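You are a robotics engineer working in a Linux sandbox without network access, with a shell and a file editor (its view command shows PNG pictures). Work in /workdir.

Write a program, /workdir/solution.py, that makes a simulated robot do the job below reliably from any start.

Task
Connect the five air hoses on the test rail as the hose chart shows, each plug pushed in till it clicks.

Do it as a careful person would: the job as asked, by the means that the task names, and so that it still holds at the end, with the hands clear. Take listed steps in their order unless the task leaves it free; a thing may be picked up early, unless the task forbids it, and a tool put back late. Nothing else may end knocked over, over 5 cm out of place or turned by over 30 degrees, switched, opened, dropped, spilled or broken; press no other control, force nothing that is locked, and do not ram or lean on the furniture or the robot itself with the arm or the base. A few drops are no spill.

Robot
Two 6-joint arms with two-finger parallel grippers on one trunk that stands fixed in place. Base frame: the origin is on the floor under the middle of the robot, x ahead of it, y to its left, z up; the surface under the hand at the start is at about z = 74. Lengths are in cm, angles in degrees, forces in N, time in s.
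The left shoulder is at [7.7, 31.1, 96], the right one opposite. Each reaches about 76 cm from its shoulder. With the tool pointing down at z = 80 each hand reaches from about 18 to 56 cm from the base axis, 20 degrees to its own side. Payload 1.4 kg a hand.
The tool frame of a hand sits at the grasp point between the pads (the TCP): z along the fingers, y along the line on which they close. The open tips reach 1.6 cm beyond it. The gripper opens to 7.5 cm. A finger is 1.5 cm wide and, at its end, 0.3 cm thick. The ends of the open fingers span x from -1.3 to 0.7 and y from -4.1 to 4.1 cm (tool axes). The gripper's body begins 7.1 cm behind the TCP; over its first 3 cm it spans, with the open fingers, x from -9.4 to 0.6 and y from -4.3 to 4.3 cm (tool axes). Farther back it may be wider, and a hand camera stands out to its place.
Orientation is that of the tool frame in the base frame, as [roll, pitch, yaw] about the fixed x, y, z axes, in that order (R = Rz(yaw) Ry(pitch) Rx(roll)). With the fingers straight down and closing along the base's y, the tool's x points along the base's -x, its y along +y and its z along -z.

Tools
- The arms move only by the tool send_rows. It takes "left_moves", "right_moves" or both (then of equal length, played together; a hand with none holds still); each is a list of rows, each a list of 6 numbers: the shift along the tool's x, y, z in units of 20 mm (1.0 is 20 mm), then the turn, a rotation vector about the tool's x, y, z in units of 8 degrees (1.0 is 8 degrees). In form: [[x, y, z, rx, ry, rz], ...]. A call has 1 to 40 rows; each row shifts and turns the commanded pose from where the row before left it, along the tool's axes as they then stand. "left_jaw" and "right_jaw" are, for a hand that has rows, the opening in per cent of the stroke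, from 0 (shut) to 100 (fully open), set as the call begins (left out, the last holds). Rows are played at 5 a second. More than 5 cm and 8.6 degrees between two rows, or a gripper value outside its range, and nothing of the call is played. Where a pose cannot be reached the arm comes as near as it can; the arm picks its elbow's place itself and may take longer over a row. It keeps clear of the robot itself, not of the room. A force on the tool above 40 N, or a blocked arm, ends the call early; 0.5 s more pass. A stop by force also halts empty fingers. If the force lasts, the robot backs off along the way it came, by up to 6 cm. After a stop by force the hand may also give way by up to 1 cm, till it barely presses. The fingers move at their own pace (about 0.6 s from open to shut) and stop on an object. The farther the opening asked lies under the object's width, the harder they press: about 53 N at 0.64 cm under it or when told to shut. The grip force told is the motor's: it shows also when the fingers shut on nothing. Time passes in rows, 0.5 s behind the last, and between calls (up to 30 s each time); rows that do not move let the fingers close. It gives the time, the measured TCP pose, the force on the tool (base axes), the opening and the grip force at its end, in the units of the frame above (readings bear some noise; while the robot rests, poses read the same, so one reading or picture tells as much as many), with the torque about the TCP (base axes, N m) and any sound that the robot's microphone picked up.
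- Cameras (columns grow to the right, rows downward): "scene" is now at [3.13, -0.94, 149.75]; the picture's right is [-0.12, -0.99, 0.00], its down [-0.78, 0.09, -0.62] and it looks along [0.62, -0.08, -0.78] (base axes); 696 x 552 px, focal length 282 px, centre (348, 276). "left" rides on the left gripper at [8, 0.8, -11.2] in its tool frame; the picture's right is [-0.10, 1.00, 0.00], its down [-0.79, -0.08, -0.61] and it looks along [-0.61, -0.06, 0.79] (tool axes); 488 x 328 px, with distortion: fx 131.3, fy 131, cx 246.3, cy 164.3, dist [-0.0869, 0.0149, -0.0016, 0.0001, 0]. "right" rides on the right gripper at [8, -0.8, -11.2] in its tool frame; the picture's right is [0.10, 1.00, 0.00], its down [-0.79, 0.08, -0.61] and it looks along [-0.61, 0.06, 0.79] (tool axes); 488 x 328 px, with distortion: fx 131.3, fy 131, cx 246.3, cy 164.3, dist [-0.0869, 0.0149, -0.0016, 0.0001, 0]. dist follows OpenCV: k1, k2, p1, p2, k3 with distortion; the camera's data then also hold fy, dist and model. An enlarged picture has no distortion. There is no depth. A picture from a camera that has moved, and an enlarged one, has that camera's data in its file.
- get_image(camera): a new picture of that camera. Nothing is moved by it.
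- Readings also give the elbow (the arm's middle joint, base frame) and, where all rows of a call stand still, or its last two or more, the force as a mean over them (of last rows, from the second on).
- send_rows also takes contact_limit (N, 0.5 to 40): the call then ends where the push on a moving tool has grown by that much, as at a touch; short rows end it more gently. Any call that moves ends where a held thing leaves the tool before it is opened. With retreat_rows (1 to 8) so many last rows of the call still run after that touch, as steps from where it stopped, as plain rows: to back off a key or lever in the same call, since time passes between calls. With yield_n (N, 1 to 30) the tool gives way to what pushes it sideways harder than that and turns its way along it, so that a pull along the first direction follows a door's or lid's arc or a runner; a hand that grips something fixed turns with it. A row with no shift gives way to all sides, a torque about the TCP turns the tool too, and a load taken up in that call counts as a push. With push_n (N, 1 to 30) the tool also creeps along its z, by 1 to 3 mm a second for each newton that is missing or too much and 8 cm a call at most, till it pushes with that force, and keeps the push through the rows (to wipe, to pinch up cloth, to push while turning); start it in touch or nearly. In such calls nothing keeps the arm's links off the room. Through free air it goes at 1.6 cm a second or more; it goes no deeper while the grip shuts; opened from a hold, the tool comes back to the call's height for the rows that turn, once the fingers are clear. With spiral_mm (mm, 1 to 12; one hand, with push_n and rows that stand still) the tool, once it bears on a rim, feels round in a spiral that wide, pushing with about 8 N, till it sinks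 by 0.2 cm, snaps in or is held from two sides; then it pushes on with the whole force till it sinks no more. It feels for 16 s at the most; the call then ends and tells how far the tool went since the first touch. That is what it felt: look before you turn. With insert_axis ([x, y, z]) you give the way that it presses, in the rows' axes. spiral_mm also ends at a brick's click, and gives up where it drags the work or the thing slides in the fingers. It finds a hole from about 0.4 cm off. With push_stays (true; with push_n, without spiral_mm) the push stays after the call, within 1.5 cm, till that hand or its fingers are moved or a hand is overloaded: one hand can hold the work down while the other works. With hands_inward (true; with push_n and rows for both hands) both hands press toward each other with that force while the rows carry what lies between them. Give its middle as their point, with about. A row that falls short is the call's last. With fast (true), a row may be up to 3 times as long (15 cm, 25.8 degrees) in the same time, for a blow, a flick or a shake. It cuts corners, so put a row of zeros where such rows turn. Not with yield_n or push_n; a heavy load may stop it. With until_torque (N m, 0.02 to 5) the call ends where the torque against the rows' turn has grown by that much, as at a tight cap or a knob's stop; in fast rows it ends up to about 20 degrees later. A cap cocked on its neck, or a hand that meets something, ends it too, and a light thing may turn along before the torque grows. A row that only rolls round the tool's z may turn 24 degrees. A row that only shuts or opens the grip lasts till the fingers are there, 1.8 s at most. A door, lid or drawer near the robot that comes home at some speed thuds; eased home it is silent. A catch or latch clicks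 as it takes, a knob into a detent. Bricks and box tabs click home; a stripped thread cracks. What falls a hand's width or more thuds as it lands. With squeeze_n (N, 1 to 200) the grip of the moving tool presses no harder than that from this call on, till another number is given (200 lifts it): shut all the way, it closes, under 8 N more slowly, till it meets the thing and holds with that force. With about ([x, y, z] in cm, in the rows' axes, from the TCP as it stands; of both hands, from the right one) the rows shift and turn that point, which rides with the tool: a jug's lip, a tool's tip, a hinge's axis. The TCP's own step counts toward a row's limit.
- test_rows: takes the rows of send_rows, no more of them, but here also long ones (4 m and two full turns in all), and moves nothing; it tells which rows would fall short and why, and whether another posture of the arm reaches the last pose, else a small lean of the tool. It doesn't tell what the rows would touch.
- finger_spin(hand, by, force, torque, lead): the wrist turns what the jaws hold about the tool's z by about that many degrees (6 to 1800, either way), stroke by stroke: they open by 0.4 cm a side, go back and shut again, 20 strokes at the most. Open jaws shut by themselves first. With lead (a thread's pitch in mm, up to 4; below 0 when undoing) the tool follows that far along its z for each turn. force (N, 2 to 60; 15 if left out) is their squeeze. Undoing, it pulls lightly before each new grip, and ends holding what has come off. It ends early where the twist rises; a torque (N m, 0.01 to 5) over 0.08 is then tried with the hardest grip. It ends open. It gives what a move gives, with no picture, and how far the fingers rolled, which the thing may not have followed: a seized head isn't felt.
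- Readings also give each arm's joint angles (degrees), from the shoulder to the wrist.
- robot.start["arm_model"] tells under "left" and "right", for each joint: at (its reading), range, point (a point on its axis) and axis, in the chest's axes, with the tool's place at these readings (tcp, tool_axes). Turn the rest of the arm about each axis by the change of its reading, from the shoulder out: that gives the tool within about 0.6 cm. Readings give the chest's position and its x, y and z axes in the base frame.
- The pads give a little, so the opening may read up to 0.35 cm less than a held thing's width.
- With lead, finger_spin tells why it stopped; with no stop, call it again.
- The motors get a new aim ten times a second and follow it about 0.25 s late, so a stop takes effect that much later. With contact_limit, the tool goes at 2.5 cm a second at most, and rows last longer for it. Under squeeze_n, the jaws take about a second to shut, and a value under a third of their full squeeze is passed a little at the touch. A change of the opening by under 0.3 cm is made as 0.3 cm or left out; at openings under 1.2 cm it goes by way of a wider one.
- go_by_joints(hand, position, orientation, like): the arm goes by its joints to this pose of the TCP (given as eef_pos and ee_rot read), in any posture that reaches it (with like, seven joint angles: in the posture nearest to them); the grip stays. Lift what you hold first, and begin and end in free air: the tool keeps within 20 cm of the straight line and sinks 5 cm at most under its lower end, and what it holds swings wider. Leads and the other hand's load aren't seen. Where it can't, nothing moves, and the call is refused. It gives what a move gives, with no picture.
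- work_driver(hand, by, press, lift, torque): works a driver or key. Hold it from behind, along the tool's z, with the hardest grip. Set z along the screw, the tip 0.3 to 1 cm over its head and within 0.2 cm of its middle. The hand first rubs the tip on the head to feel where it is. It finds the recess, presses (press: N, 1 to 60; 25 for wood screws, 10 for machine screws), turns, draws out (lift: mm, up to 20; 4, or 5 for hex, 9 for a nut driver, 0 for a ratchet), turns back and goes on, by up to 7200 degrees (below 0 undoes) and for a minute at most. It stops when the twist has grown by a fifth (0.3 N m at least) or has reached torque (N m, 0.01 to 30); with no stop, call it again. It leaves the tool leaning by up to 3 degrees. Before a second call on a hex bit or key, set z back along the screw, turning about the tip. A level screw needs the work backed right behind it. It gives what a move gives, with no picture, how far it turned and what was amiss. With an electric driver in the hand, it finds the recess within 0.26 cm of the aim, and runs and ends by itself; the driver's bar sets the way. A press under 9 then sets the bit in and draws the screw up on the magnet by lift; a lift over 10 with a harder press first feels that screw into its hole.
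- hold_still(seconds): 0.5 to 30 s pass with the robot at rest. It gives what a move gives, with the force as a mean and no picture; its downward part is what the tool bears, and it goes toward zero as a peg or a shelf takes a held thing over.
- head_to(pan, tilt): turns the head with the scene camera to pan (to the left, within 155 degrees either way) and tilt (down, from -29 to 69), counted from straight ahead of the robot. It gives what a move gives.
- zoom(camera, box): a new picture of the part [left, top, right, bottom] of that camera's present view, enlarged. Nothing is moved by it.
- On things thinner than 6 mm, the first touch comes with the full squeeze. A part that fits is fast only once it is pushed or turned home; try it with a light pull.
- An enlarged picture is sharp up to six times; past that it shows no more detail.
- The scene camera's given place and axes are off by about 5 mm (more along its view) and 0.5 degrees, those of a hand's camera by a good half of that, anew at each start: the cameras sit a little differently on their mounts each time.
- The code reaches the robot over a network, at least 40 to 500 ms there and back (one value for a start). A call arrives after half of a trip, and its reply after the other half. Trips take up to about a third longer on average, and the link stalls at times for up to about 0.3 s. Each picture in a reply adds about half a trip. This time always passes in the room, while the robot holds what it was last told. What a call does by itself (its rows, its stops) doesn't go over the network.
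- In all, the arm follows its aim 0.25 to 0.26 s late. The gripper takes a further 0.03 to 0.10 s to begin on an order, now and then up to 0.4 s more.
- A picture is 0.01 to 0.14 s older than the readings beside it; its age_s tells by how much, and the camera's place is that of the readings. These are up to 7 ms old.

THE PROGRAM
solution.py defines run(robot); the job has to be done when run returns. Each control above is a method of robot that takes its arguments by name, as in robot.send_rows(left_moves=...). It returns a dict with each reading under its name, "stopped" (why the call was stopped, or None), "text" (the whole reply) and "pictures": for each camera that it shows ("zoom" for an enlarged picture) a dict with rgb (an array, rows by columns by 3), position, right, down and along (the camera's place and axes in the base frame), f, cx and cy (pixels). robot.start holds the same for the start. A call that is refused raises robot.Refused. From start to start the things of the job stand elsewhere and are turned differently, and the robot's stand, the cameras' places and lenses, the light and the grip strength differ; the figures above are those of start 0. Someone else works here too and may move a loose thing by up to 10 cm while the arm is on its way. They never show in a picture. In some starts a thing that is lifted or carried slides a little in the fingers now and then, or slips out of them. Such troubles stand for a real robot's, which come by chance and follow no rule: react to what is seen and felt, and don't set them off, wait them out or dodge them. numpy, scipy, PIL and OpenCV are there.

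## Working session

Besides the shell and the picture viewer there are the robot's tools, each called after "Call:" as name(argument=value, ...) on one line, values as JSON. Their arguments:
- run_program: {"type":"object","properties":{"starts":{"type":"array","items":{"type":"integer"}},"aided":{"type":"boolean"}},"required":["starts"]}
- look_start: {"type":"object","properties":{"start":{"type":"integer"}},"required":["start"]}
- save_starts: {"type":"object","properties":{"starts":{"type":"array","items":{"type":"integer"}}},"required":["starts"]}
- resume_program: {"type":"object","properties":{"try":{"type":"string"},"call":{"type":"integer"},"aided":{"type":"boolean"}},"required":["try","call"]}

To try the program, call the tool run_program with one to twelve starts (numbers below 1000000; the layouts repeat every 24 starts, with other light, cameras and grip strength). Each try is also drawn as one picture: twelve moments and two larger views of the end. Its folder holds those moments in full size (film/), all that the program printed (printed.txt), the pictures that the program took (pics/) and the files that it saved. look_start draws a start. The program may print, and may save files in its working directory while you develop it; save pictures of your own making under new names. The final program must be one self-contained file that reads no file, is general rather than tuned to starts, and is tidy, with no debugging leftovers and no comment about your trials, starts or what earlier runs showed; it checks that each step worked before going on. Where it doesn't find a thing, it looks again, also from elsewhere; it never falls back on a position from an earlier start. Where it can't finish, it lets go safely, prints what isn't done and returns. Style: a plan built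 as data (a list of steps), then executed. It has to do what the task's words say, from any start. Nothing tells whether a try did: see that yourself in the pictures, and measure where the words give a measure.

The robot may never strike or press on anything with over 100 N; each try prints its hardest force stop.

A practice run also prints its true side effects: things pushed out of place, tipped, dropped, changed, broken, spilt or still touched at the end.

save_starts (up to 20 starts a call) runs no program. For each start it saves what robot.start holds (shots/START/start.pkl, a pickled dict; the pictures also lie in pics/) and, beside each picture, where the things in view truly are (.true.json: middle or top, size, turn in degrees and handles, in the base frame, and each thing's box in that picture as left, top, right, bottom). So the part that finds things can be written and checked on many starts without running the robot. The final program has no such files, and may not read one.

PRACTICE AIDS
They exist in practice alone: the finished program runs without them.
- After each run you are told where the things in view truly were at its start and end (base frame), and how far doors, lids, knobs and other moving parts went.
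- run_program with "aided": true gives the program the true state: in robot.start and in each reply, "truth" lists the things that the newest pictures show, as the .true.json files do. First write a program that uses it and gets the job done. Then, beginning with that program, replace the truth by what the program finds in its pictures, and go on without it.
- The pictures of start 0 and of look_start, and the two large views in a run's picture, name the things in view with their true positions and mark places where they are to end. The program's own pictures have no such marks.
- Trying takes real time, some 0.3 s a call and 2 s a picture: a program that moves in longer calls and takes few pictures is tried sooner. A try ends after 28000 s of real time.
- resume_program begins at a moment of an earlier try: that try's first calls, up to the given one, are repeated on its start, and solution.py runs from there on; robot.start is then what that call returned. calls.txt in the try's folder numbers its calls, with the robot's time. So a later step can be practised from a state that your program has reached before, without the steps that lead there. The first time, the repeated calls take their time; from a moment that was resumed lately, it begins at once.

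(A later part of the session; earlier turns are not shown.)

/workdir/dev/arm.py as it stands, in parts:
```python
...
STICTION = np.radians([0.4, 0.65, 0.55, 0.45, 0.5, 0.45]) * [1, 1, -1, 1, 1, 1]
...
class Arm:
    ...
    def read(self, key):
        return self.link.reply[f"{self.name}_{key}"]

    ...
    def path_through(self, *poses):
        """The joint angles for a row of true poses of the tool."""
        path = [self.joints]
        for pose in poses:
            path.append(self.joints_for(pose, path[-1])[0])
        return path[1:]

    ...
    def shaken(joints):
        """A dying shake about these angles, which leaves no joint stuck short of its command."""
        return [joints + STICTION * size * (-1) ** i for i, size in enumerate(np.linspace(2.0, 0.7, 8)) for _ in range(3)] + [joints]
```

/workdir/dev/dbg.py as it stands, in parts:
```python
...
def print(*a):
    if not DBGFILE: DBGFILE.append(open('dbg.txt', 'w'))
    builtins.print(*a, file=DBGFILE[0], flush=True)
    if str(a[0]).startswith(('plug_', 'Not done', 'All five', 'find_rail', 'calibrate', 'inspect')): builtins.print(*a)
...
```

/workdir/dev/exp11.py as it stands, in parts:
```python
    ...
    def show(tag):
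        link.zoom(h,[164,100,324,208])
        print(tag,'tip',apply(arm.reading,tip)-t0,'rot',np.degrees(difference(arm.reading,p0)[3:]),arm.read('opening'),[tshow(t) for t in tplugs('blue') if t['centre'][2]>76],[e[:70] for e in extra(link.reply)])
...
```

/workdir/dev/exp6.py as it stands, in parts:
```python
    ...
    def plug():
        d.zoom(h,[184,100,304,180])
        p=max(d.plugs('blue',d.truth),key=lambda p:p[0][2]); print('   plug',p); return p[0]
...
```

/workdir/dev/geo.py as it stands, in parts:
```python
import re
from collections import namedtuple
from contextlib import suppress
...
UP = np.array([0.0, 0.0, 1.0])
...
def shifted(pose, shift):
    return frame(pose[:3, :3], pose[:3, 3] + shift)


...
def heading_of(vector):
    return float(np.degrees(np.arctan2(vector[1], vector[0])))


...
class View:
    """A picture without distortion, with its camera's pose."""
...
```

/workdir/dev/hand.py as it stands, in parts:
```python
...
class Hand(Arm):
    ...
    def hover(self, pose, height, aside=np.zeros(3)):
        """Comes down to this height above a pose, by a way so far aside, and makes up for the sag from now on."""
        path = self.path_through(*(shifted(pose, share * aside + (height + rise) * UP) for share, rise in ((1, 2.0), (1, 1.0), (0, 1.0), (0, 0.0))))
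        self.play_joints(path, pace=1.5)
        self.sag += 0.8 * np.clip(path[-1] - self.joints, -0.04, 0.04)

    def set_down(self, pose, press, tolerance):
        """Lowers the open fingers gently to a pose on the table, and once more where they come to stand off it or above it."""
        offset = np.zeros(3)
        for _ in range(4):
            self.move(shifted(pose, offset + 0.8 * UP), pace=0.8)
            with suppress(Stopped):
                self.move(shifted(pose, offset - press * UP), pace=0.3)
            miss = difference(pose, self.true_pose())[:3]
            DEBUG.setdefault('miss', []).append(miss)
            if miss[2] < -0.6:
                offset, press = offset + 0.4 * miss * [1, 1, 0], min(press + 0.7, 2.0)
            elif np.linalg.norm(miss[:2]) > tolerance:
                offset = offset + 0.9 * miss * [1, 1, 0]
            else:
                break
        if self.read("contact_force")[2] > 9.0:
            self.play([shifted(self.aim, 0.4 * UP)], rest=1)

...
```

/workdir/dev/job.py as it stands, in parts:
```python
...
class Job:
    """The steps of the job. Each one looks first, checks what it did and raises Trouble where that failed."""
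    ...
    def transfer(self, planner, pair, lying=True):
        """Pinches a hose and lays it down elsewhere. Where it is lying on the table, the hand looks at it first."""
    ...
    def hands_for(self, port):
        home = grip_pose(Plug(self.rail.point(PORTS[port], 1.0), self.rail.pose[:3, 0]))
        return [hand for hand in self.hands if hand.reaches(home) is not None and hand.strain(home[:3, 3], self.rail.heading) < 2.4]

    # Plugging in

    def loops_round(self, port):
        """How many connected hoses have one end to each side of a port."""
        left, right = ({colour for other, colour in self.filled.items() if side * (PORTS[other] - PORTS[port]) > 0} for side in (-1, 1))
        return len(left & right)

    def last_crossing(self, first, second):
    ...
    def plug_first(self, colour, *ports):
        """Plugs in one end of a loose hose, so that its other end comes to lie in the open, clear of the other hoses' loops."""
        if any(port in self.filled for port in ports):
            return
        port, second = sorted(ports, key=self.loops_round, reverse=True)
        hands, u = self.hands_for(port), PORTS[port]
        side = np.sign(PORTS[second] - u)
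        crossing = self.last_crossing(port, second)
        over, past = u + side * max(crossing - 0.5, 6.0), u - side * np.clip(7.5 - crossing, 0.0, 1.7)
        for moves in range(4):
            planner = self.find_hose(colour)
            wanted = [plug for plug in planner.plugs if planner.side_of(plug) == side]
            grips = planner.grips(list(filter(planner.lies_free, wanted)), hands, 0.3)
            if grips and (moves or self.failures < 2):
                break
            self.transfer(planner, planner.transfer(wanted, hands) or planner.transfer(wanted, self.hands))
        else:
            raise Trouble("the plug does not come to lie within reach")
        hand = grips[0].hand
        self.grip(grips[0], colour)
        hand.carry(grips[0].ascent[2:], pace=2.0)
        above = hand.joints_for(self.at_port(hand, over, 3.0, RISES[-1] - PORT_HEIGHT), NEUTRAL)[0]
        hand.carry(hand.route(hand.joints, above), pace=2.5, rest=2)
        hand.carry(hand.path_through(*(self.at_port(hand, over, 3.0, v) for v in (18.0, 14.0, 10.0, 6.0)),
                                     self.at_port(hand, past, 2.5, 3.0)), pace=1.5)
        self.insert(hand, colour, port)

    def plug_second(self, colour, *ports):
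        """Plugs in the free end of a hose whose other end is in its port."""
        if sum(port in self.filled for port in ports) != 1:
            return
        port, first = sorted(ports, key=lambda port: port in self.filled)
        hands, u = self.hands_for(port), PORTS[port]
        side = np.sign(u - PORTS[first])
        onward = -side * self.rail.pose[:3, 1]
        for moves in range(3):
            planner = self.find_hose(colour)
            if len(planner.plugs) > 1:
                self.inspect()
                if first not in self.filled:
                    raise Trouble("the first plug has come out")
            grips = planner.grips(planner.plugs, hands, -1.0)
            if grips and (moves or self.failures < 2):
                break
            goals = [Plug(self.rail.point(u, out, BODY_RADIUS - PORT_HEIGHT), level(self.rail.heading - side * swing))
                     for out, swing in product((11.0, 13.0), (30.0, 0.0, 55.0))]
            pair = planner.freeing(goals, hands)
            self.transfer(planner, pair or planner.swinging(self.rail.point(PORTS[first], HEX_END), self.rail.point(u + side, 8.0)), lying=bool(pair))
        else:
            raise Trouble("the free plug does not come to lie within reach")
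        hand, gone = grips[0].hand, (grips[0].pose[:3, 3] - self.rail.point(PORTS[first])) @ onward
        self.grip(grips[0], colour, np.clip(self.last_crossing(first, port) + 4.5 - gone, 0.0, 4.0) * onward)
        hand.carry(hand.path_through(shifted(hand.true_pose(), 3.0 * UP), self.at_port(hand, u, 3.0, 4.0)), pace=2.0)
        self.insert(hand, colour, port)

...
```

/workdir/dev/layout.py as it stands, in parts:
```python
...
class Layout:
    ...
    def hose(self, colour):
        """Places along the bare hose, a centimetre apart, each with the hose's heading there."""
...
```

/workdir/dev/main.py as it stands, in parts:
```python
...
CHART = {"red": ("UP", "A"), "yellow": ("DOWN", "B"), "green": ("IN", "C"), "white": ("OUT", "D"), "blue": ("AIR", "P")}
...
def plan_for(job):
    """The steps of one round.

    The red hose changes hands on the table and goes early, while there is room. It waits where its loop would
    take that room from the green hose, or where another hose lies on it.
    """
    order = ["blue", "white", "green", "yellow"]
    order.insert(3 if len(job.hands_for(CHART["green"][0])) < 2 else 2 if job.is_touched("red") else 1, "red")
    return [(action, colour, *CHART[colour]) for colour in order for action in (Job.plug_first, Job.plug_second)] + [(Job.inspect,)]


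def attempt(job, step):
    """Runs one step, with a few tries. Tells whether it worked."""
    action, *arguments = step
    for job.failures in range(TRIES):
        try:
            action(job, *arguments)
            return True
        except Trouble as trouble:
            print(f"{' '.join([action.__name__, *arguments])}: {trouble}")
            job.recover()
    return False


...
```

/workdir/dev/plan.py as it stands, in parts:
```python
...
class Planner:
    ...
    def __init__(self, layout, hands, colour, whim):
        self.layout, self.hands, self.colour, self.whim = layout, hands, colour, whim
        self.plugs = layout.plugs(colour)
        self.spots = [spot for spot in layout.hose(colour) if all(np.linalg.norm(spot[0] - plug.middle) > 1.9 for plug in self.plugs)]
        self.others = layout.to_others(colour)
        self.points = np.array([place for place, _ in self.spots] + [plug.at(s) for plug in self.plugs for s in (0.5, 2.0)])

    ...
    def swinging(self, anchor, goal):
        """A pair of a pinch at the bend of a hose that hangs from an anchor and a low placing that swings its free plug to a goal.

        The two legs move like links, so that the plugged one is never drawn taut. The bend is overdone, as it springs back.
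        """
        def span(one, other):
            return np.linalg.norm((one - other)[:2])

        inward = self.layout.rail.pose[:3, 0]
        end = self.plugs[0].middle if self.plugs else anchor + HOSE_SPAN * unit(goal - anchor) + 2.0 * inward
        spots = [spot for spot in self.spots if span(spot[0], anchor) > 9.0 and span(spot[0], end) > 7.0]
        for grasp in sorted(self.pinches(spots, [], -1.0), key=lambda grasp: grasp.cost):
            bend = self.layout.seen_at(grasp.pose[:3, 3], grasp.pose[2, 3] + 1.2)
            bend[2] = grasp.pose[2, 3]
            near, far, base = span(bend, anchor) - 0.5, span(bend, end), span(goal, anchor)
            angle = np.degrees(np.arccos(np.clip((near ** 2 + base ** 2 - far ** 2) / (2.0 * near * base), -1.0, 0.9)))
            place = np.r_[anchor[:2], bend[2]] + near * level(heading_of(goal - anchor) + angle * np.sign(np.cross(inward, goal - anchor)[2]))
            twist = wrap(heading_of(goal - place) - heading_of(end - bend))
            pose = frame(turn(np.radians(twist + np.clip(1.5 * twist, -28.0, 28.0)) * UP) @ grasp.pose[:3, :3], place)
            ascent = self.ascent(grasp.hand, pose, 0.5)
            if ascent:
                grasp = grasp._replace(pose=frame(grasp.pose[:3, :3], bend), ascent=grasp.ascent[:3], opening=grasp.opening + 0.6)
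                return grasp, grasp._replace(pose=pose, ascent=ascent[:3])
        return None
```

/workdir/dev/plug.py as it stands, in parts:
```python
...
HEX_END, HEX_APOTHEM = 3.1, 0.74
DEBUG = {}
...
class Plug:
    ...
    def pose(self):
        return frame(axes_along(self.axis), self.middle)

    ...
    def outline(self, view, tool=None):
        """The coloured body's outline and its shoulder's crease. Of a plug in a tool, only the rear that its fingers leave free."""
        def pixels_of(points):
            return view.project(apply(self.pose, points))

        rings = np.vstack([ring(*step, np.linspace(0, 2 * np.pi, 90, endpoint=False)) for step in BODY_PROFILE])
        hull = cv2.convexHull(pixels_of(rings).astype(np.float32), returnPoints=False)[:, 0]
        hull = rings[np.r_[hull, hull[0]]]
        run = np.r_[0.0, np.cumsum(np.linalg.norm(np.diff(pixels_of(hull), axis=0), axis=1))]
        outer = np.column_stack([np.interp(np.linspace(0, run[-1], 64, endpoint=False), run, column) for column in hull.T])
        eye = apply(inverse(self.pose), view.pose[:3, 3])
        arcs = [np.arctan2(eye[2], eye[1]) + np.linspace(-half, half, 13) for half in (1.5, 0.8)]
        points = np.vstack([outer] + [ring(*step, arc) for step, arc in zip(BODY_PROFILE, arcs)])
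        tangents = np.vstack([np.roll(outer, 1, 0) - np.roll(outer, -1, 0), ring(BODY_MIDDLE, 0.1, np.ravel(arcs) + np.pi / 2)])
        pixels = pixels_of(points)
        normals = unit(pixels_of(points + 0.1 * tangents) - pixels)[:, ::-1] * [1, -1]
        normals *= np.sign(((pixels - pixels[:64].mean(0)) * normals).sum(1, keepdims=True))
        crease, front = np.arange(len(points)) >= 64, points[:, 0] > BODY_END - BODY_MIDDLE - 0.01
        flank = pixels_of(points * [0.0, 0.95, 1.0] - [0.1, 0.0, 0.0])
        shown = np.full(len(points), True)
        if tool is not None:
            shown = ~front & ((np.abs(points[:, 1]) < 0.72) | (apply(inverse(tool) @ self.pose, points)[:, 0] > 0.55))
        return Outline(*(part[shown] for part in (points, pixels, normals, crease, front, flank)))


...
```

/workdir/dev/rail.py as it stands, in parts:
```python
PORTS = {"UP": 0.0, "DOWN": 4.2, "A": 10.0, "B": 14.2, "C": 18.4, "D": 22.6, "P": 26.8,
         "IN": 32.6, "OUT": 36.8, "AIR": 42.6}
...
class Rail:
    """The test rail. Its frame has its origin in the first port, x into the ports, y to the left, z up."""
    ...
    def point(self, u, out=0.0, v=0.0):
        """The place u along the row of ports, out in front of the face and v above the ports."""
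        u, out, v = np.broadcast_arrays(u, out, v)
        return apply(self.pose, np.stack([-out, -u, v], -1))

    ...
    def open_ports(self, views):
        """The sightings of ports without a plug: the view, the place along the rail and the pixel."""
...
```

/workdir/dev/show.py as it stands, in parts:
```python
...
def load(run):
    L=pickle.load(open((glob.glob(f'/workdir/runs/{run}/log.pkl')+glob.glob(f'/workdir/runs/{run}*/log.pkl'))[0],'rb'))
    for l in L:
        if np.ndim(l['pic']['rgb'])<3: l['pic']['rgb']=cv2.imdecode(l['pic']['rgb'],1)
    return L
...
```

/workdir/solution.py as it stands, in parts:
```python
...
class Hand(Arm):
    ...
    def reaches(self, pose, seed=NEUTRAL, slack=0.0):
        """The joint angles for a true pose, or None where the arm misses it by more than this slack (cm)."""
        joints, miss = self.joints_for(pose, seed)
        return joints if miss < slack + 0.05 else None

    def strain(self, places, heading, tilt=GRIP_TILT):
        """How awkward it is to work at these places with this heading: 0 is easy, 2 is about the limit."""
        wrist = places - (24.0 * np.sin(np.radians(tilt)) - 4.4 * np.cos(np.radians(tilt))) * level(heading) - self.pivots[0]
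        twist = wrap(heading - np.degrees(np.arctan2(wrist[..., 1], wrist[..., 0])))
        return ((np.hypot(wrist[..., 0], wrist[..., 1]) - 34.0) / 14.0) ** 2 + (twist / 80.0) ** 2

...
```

```bash
cd /workdir/dev; python - <<'EOF'
s=open('hand.py').read()
s=s.replace('''        """Lowers the open fingers gently to a pose on the table, and once more where they come to stand off it or above it."""
        offset = np.zeros(3)
        for _ in range(4):''','''        """Lowers the open fingers gently to a pose on the table, and again where they miss the table or stand off the pose."""
        offset = np.zeros(3)
        for _ in range(6):''')
s=s.replace('''            if miss[2] < -0.6:
                offset, press = offset + 0.4 * miss * [1, 1, 0], min(press + 0.7, 2.0)
''','''            if miss[2] > max(press - 0.5, 0.6):
                press = min(press + 0.8, 2.7)
            elif miss[2] < -0.6:
                offset, press = np.clip(offset + 0.4 * miss * [1, 1, 0], -1.3, 1.3), min(press + 0.7, 2.0)
''')
open('hand.py','w').write(s)
EOF
sed -n 60,200p rail.py; python -m pyflakes --version; python -m pylint --version 2>&1 | head -1
```

```text
        match = cv2.matchTemplate(image, pattern, cv2.TM_CCOEFF_NORMED)
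        rows, cols = np.nonzero((match == cv2.dilate(match, np.ones((9, 9)))) & (match > 0.5))
        best = np.argsort(-match[rows, cols])[:30]
        pixels = np.column_stack([cols[best], rows[best]]) + half
        places = view.at_height(pixels, table_z + PORT_HEIGHT)[:, :2]
        top = (0.0, None)
        for first in places:
            for second in places:
                span = np.linalg.norm(second - first)
                if span < 12 or (second - first)[1] > -0.7 * span:
                    continue
                for i, j in zip(*np.nonzero(np.abs(PORT_U[None] - PORT_U[:, None] - span) < 0.04 * span)):
                    row = first + np.outer((PORT_U - PORT_U[i]) / (PORT_U[j] - PORT_U[i]), second - first)
                    gaps = np.linalg.norm(row[:, None] - places, axis=2)
                    score = np.clip(1.5 - gaps.min(1) / 0.5, 0, 1).sum()
                    if score > top[0]:
                        top = (score, row, gaps)
        if top[0] < 7.0:
            return None
        _, row, gaps = top
        seen = gaps.min(1) < 0.7
        guess = np.r_[row[0], table_z + PORT_HEIGHT, np.radians(heading_of(row[-1] - row[0]) + 90)]
        return cls.fitted(guess, [(view, u, pixels[k]) for u, k in zip(PORT_U[seen], gaps.argmin(1)[seen])])

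    @classmethod
    def fitted(cls, guess, sightings):
        def misses(x):
            rail = cls.posed(x)
            return np.concatenate([view.project(rail.point(u)) - pixel for view, u, pixel in sightings])
        return cls.posed(least_squares(misses, guess, loss="soft_l1").x)

    def flatten(self, view, pose=None):
        """The face as the view shows it, seen square on, and where the view covers it."""
        u = np.arange(FACE_U[0] * FACE_RES, FACE_U[1] * FACE_RES) / FACE_RES
        v = -np.arange(FACE_V[0] * FACE_RES, FACE_V[1] * FACE_RES) / FACE_RES
        pixels = view.project(self.point(u[None], 0.0, v[:, None]), pose)
        return sample(view.rgb, pixels), view.inside(pixels)

    @staticmethod
    def cell(u, v):
        return np.round([(u - FACE_U[0]) * FACE_RES, (FACE_V[1] - v) * FACE_RES]).astype(int)

    def open_ports(self, views):
        """The sightings of ports without a plug: the view, the place along the rail and the pixel."""
        half, reach = int(1.3 * FACE_RES), int(0.8 * FACE_RES)
        steps = np.arange(-half, half + 1) / FACE_RES
        pattern = ring_pattern(np.hypot(*np.meshgrid(steps, steps)))
        sightings = []
        for view in views:
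            face, covered = self.flatten(view)
            for u in PORT_U:
                col, row = self.cell(u, 0.0)
                window = np.s_[row - half - reach:row + half + reach + 1, col - half - reach:col + half + reach + 1]
                if covered[window].all():
                    score, place = peak_of(cv2.matchTemplate(blueness(face[window]), pattern, cv2.TM_CCOEFF_NORMED))
                    du, dv = (place - reach) / FACE_RES
                    DEBUG.setdefault('ring', []).append((u, score))
                    if score > 0.7:
                        sightings.append((view, u, view.project(self.point(u + du, 0.0, -dv))))
        return sightings

    def refined(self, views):
        """A closer fit to enlarged views, with the face's print kept as patches to steer by."""
        sightings = self.open_ports(views)
        if len({u for _, u, _ in sightings}) < 8:
            return None
        rail = self.fitted(np.r_[self.pose[:3, 3], np.radians(self.heading)], sightings)
        faces, covers = zip(*(rail.flatten(view) for view in views))
        covers = np.array(covers, np.float32)[..., None]
        rail.cut_patches((np.array(faces) * covers).sum(0) / np.maximum(covers.sum(0), 1.0))
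        return rail

    @staticmethod
    def print_of(face):
        """Shading-free picture of what is printed on the face."""
        return cv2.GaussianBlur(np.log(face[..., 0] + face[..., 1] + 25.0), (0, 0), 1.0)

    def cut_patches(self, face):
        image = self.print_of(face)
        spots = [(u + du, dv, 0.6, 0.6) for u in PORT_U for du in (-0.65, 0.65) for dv in (-0.65, 0.65)]
        spots += [(u + du, 2.7, 0.85, 0.95) for u in PORT_U for du in (-1.1, 0.0, 1.1)]
        for first, last in ((-1.2, 5.4), (13.0, 23.8), (31.4, 38.0), (41.3, 43.9)):
            spots += [(u, -2.7, 0.8, 0.62) for u in np.linspace(first, last, int((last - first) / 1.0) + 1)]
        for u, v, half_u, half_v in spots:
            (col, row), half = self.cell(u, v), (np.array([half_u, half_v]) * FACE_RES).astype(int)
            patch = image[row - half[1]:row + half[1] + 1, col - half[0]:col + half[0] + 1].copy()
            if patch.std() > 0.12:
                self.patches.append((np.array([col, row]), half, patch))

    def match_maps(self, view, pose, reach):
        face, covered = self.flatten(view, pose)
        pad = int(reach * FACE_RES)
        image = np.pad(self.print_of(face), pad, mode="edge")
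        maps = []
        for cell, half, patch in self.patches:
            (left, top), (right, bottom) = cell - half, cell + half + 1
            if covered[top:bottom, left:right].all():
                window = image[top:bottom + 2 * pad, left:right + 2 * pad]
                maps.append((cell, cv2.matchTemplate(window, patch, cv2.TM_CCOEFF_NORMED)))
        return maps, pad

    def locate_camera(self, view, guess, reach):
        """The true pose of a camera that sees the face, from a guess that is off by up to reach (cm) there, or None.

        The patches come from a steep view, which skews and stretches them a little. That warp is learnt as well.
        """
        pose = guess
        maps, pad = self.match_maps(view, pose, reach)
        if len(maps) < 6:
            return None
        votes = sum(cv2.dilate(np.clip(scores - 0.55, 0, None) ** 2, np.ones((5, 5))) for _, scores in maps)
        du, dv = (peak_of(cv2.GaussianBlur(votes, (0, 0), 2.0))[1] - pad) / FACE_RES
        pose = shifted(pose, self.point(0.0) - self.point(du, 0.0, -dv))
        for window, least in ((0.5, 0.78), (0.3, 0.82), (0.2, 0.85)):
            maps, pad = self.match_maps(view, pose, window)
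            peaks = [(cell, *peak_of(scores)) for cell, scores in maps]
            cells = [(cell, cell + place - pad) for cell, score, place in peaks if score > least and np.abs(place - pad).max() < pad]
            if len(cells) < 6:
                return None
            (u, u_seen), (v, v_seen) = (np.array(cells) * [1, -1] / FACE_RES + [FACE_U[0], FACE_V[1]]).T
            pixels = view.project(self.point(u_seen, 0.0, v_seen), pose)
            pivot, start = self.point(u.mean(), 0.0, v.mean()), pose

            def moved(x):
                rotation = turn(x[3:6])
                return frame(rotation, pivot - rotation @ pivot + x[:3]) @ start

            def misses(x):
                trial, (skew, stretch) = moved(x), self.warp + x[6:] * self.warp_doubt
                seen = view.project(self.point(u + skew * v, 0.0, v + stretch * v), trial) - pixels
                return np.r_[seen.ravel() / (0.025 * view.scale_at(pivot)), difference(trial, guess)[3:] / np.radians(3.0), x[6:]]

            fit = least_squares(misses, np.zeros(8), loss="cauchy", f_scale=1.5)
            pose = moved(fit.x)
        if (np.linalg.norm(fit.fun[:-5].reshape(-1, 2), axis=1) < 3.0).sum() < 6:
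            return None
        self.warp += fit.x[6:] * self.warp_doubt
        self.warp_doubt *= np.clip(np.diag(np.linalg.pinv(fit.jac.T @ fit.jac))[6:], 0.02, 1.0) ** 0.5
        return pose
python3.13: No module named pylint
python3.13: No module named pyflakes
```

```bash
cd /workdir/dev; cat > t_ring2.py <<'EOF'
exec(open('/workdir/dev/show.py').read())
import os
hi=[];lo=[]
for run in sorted(os.listdir('/workdir/runs')):
    if run[:3] not in sys.argv[1:] or not os.path.exists(f'/workdir/runs/{run}/log.pkl'): continue
    L=load(run)
    for i,l in enumerate(L):
        if l['tag']=='final' and 'rail' in l:
            DEBUG['ring']=[]; Rail(l['rail']).open_ports([View(k['pic']) for k in L[i-2:i+1]])
            for u,s in DEBUG['ring']:
                name=[n for n in PORTS if PORTS[n]==u][0]
                (hi if name in l['filled'] else lo).append((round(s,2),name,run[-2:]))
print(sorted(hi)[-6:],sorted(lo)[:4],len(hi))
EOF
python t_ring2.py 035 036 040 042; awk 'length>130 {print FILENAME":"FNR": "length}' geo.py rail.py plug.py layout.py arm.py hand.py plan.py job.py main.py | tr '\n' ' '
```

```text
[(0.22, 'C', '48'), (0.22, 'C', '48'), (0.22, 'P', '59'), (0.22, 'P', '61'), (0.27, 'C', '48'), (0.27, 'C', '48')] [(0.93, 'C', '70'), (0.93, 'C', '70'), (0.93, 'D', '62'), (0.93, 'IN', '70')] 537
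rail.py:176: 133 plug.py:59: 132 plug.py:194: 147 arm.py:158: 133 hand.py:177: 148 plan.py:38: 134 plan.py:170: 131 plan.py:185: 142 job.py:161: 132 job.py:167: 136 job.py:222: 150 main.py:16: 132 
```

```bash
cd /workdir/dev; python - <<'EOF'
def rep(f,*pairs):
    s=open(f).read()
    for a,b in pairs:
        assert a in s,(f,a)
        s=s.replace(a,b)
    open(f,'w').write(s)
rep('geo.py',('import re\n','''"""Connects the five air hoses on the test rail as the hose chart shows.

The head's camera finds the rail and the hoses. A hose that lies out of reach is first laid down where a hand can
grip its plug. The hand's camera then steers the pin to the port by the print on the rail, and the plug is rocked in
until it clicks. Lengths are in cm, headings and tilts in degrees, joint angles in radians.
"""
import re
'''))
rep('rail.py',('''            cells = [(cell, cell + place - pad) for cell, score, place in peaks if score > least and np.abs(place - pad).max() < pad]
''','''            cells = [(cell, cell + place - pad) for cell, score, place in peaks
                     if score > least and np.abs(place - pad).max() < pad]
'''))
rep('plug.py',('''"""The coloured body's outline and its shoulder's crease. Of a plug in a tool, only the rear that its fingers leave free."""''',
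 '''"""The coloured body's outline and its shoulder's crease. Of a plug in a tool, only what the fingers leave free."""'''))
rep('arm.py',('''        return [joints + STICTION * size * (-1) ** i for i, size in enumerate(np.linspace(2.0, 0.7, 8)) for _ in range(3)] + [joints]
''','''        sizes = np.linspace(2.0, 0.7, 8) * np.tile([1.0, -1.0], 4)
        return [joints + STICTION * size for size in np.repeat(sizes, 3)] + [joints]
'''))
rep('hand.py',('''        path = self.path_through(*(shifted(pose, share * aside + (height + rise) * UP) for share, rise in ((1, 2.0), (1, 1.0), (0, 1.0), (0, 0.0))))
''','''        shifts = (aside + 2.0 * UP, aside + UP, UP, 0.0)
        path = self.path_through(*(shifted(pose, shift + height * UP) for shift in shifts))
'''))
rep('plan.py',('''        self.spots = [spot for spot in layout.hose(colour) if all(np.linalg.norm(spot[0] - plug.middle) > 1.9 for plug in self.plugs)]
''','''        self.spots = [spot for spot in layout.hose(colour)
                      if all(np.linalg.norm(spot[0] - plug.middle) > 1.9 for plug in self.plugs)]
'''),
('''"""A pair of a pinch at the bend of a hose that hangs from an anchor and a low placing that swings its free plug to a goal.''',
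 '''"""A pinch at the bend of a hose that hangs from an anchor and a low placing that swings its free plug to a goal.'''),
('''        inward = self.layout.rail.pose[:3, 0]
        end =''','''        inward = self.layout.rail.pose[:3, 0]
        outward = np.sign(np.cross(inward, goal - anchor)[2])
        end ='''),
('''heading_of(goal - anchor) + angle * np.sign(np.cross(inward, goal - anchor)[2]))''','''heading_of(goal - anchor) + outward * angle)'''))
rep('job.py',('''        left, right = ({colour for other, colour in self.filled.items() if side * (PORTS[other] - PORTS[port]) > 0} for side in (-1, 1))
''','''        left, right = ({colour for other, colour in self.filled.items() if side * (PORTS[other] - PORTS[port]) > 0}
                       for side in (-1, 1))
'''),
('''"""Plugs in one end of a loose hose, so that its other end comes to lie in the open, clear of the other hoses' loops."""''',
 '''"""Plugs in one end of a loose hose, so that its other end comes to lie clear of the other hoses' loops."""'''),
('''            self.transfer(planner, pair or planner.swinging(self.rail.point(PORTS[first], HEX_END), self.rail.point(u + side, 8.0)), lying=bool(pair))
''','''            anchor, goal = self.rail.point(PORTS[first], HEX_END), self.rail.point(u + side, 8.0)
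            self.transfer(planner, pair or planner.swinging(anchor, goal), lying=bool(pair))
'''))
rep('main.py',('''    return [(action, colour, *CHART[colour]) for colour in order for action in (Job.plug_first, Job.plug_second)] + [(Job.inspect,)]
''','''    steps = [(action, colour, *CHART[colour]) for colour in order for action in (Job.plug_first, Job.plug_second)]
    return steps + [(Job.inspect,)]
'''),('except Trouble as trouble','except (Trouble, ValueError, cv2.error) as trouble'))
EOF
cat > final.sh <<'EOF'
cd /workdir/dev; cat geo.py rail.py plug.py layout.py arm.py hand.py plan.py job.py main.py | grep -v DEBUG > /workdir/solution.py; cd ..; python -c "import solution"; cp solution.py dev/final_$(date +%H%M).py; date
EOF
bash final.sh; cd ..; awk 'length>130 {print FNR": "length}' solution.py; wc -l solution.py; python - <<'EOF'
import ast,re
src=open('/workdir/solution.py').read(); t=ast.parse(src)
names=set()
for n in ast.walk(t):
    if isinstance(n,(ast.FunctionDef,ast.ClassDef)): names.add(n.name)
    if isinstance(n,ast.Name) and isinstance(n.ctx,ast.Store): names.add(n.id)
    if isinstance(n,ast.Attribute) and isinstance(n.ctx,ast.Store): names.add(n.attr)
    if isinstance(n,ast.arg): names.add(n.arg)
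print([n for n in names if len(re.findall(r'\b'+n+r'\b',src))<2])
print(re.findall(r'\n\n\n\n+.{20}',src))
EOF
grep -n "#\|open(\|truth" solution.py
```

```text
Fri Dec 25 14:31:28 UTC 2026
1444: 132
1638 solution.py
[]
[]
1308:    # Looking
1375:    # Moving hoses
1446:    # Plugging in
```

```bash
cd /workdir/dev; python - <<'EOF'
s=open('job.py').read()
a='''        return [hand for hand in self.hands if hand.reaches(home) is not None and hand.strain(home[:3, 3], self.rail.heading) < 2.4]
'''
assert a in s
s=s.replace(a,'''        return [hand for hand in self.hands
                if hand.reaches(home) is not None and hand.strain(home[:3, 3], self.rail.heading) < 2.4]
''')
open('job.py','w').write(s)
EOF
bash final.sh; md5sum ../solution.py
```

```text
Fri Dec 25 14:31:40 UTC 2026
cab39ff73f3ad979b946219cadb7a331  ../solution.py
```

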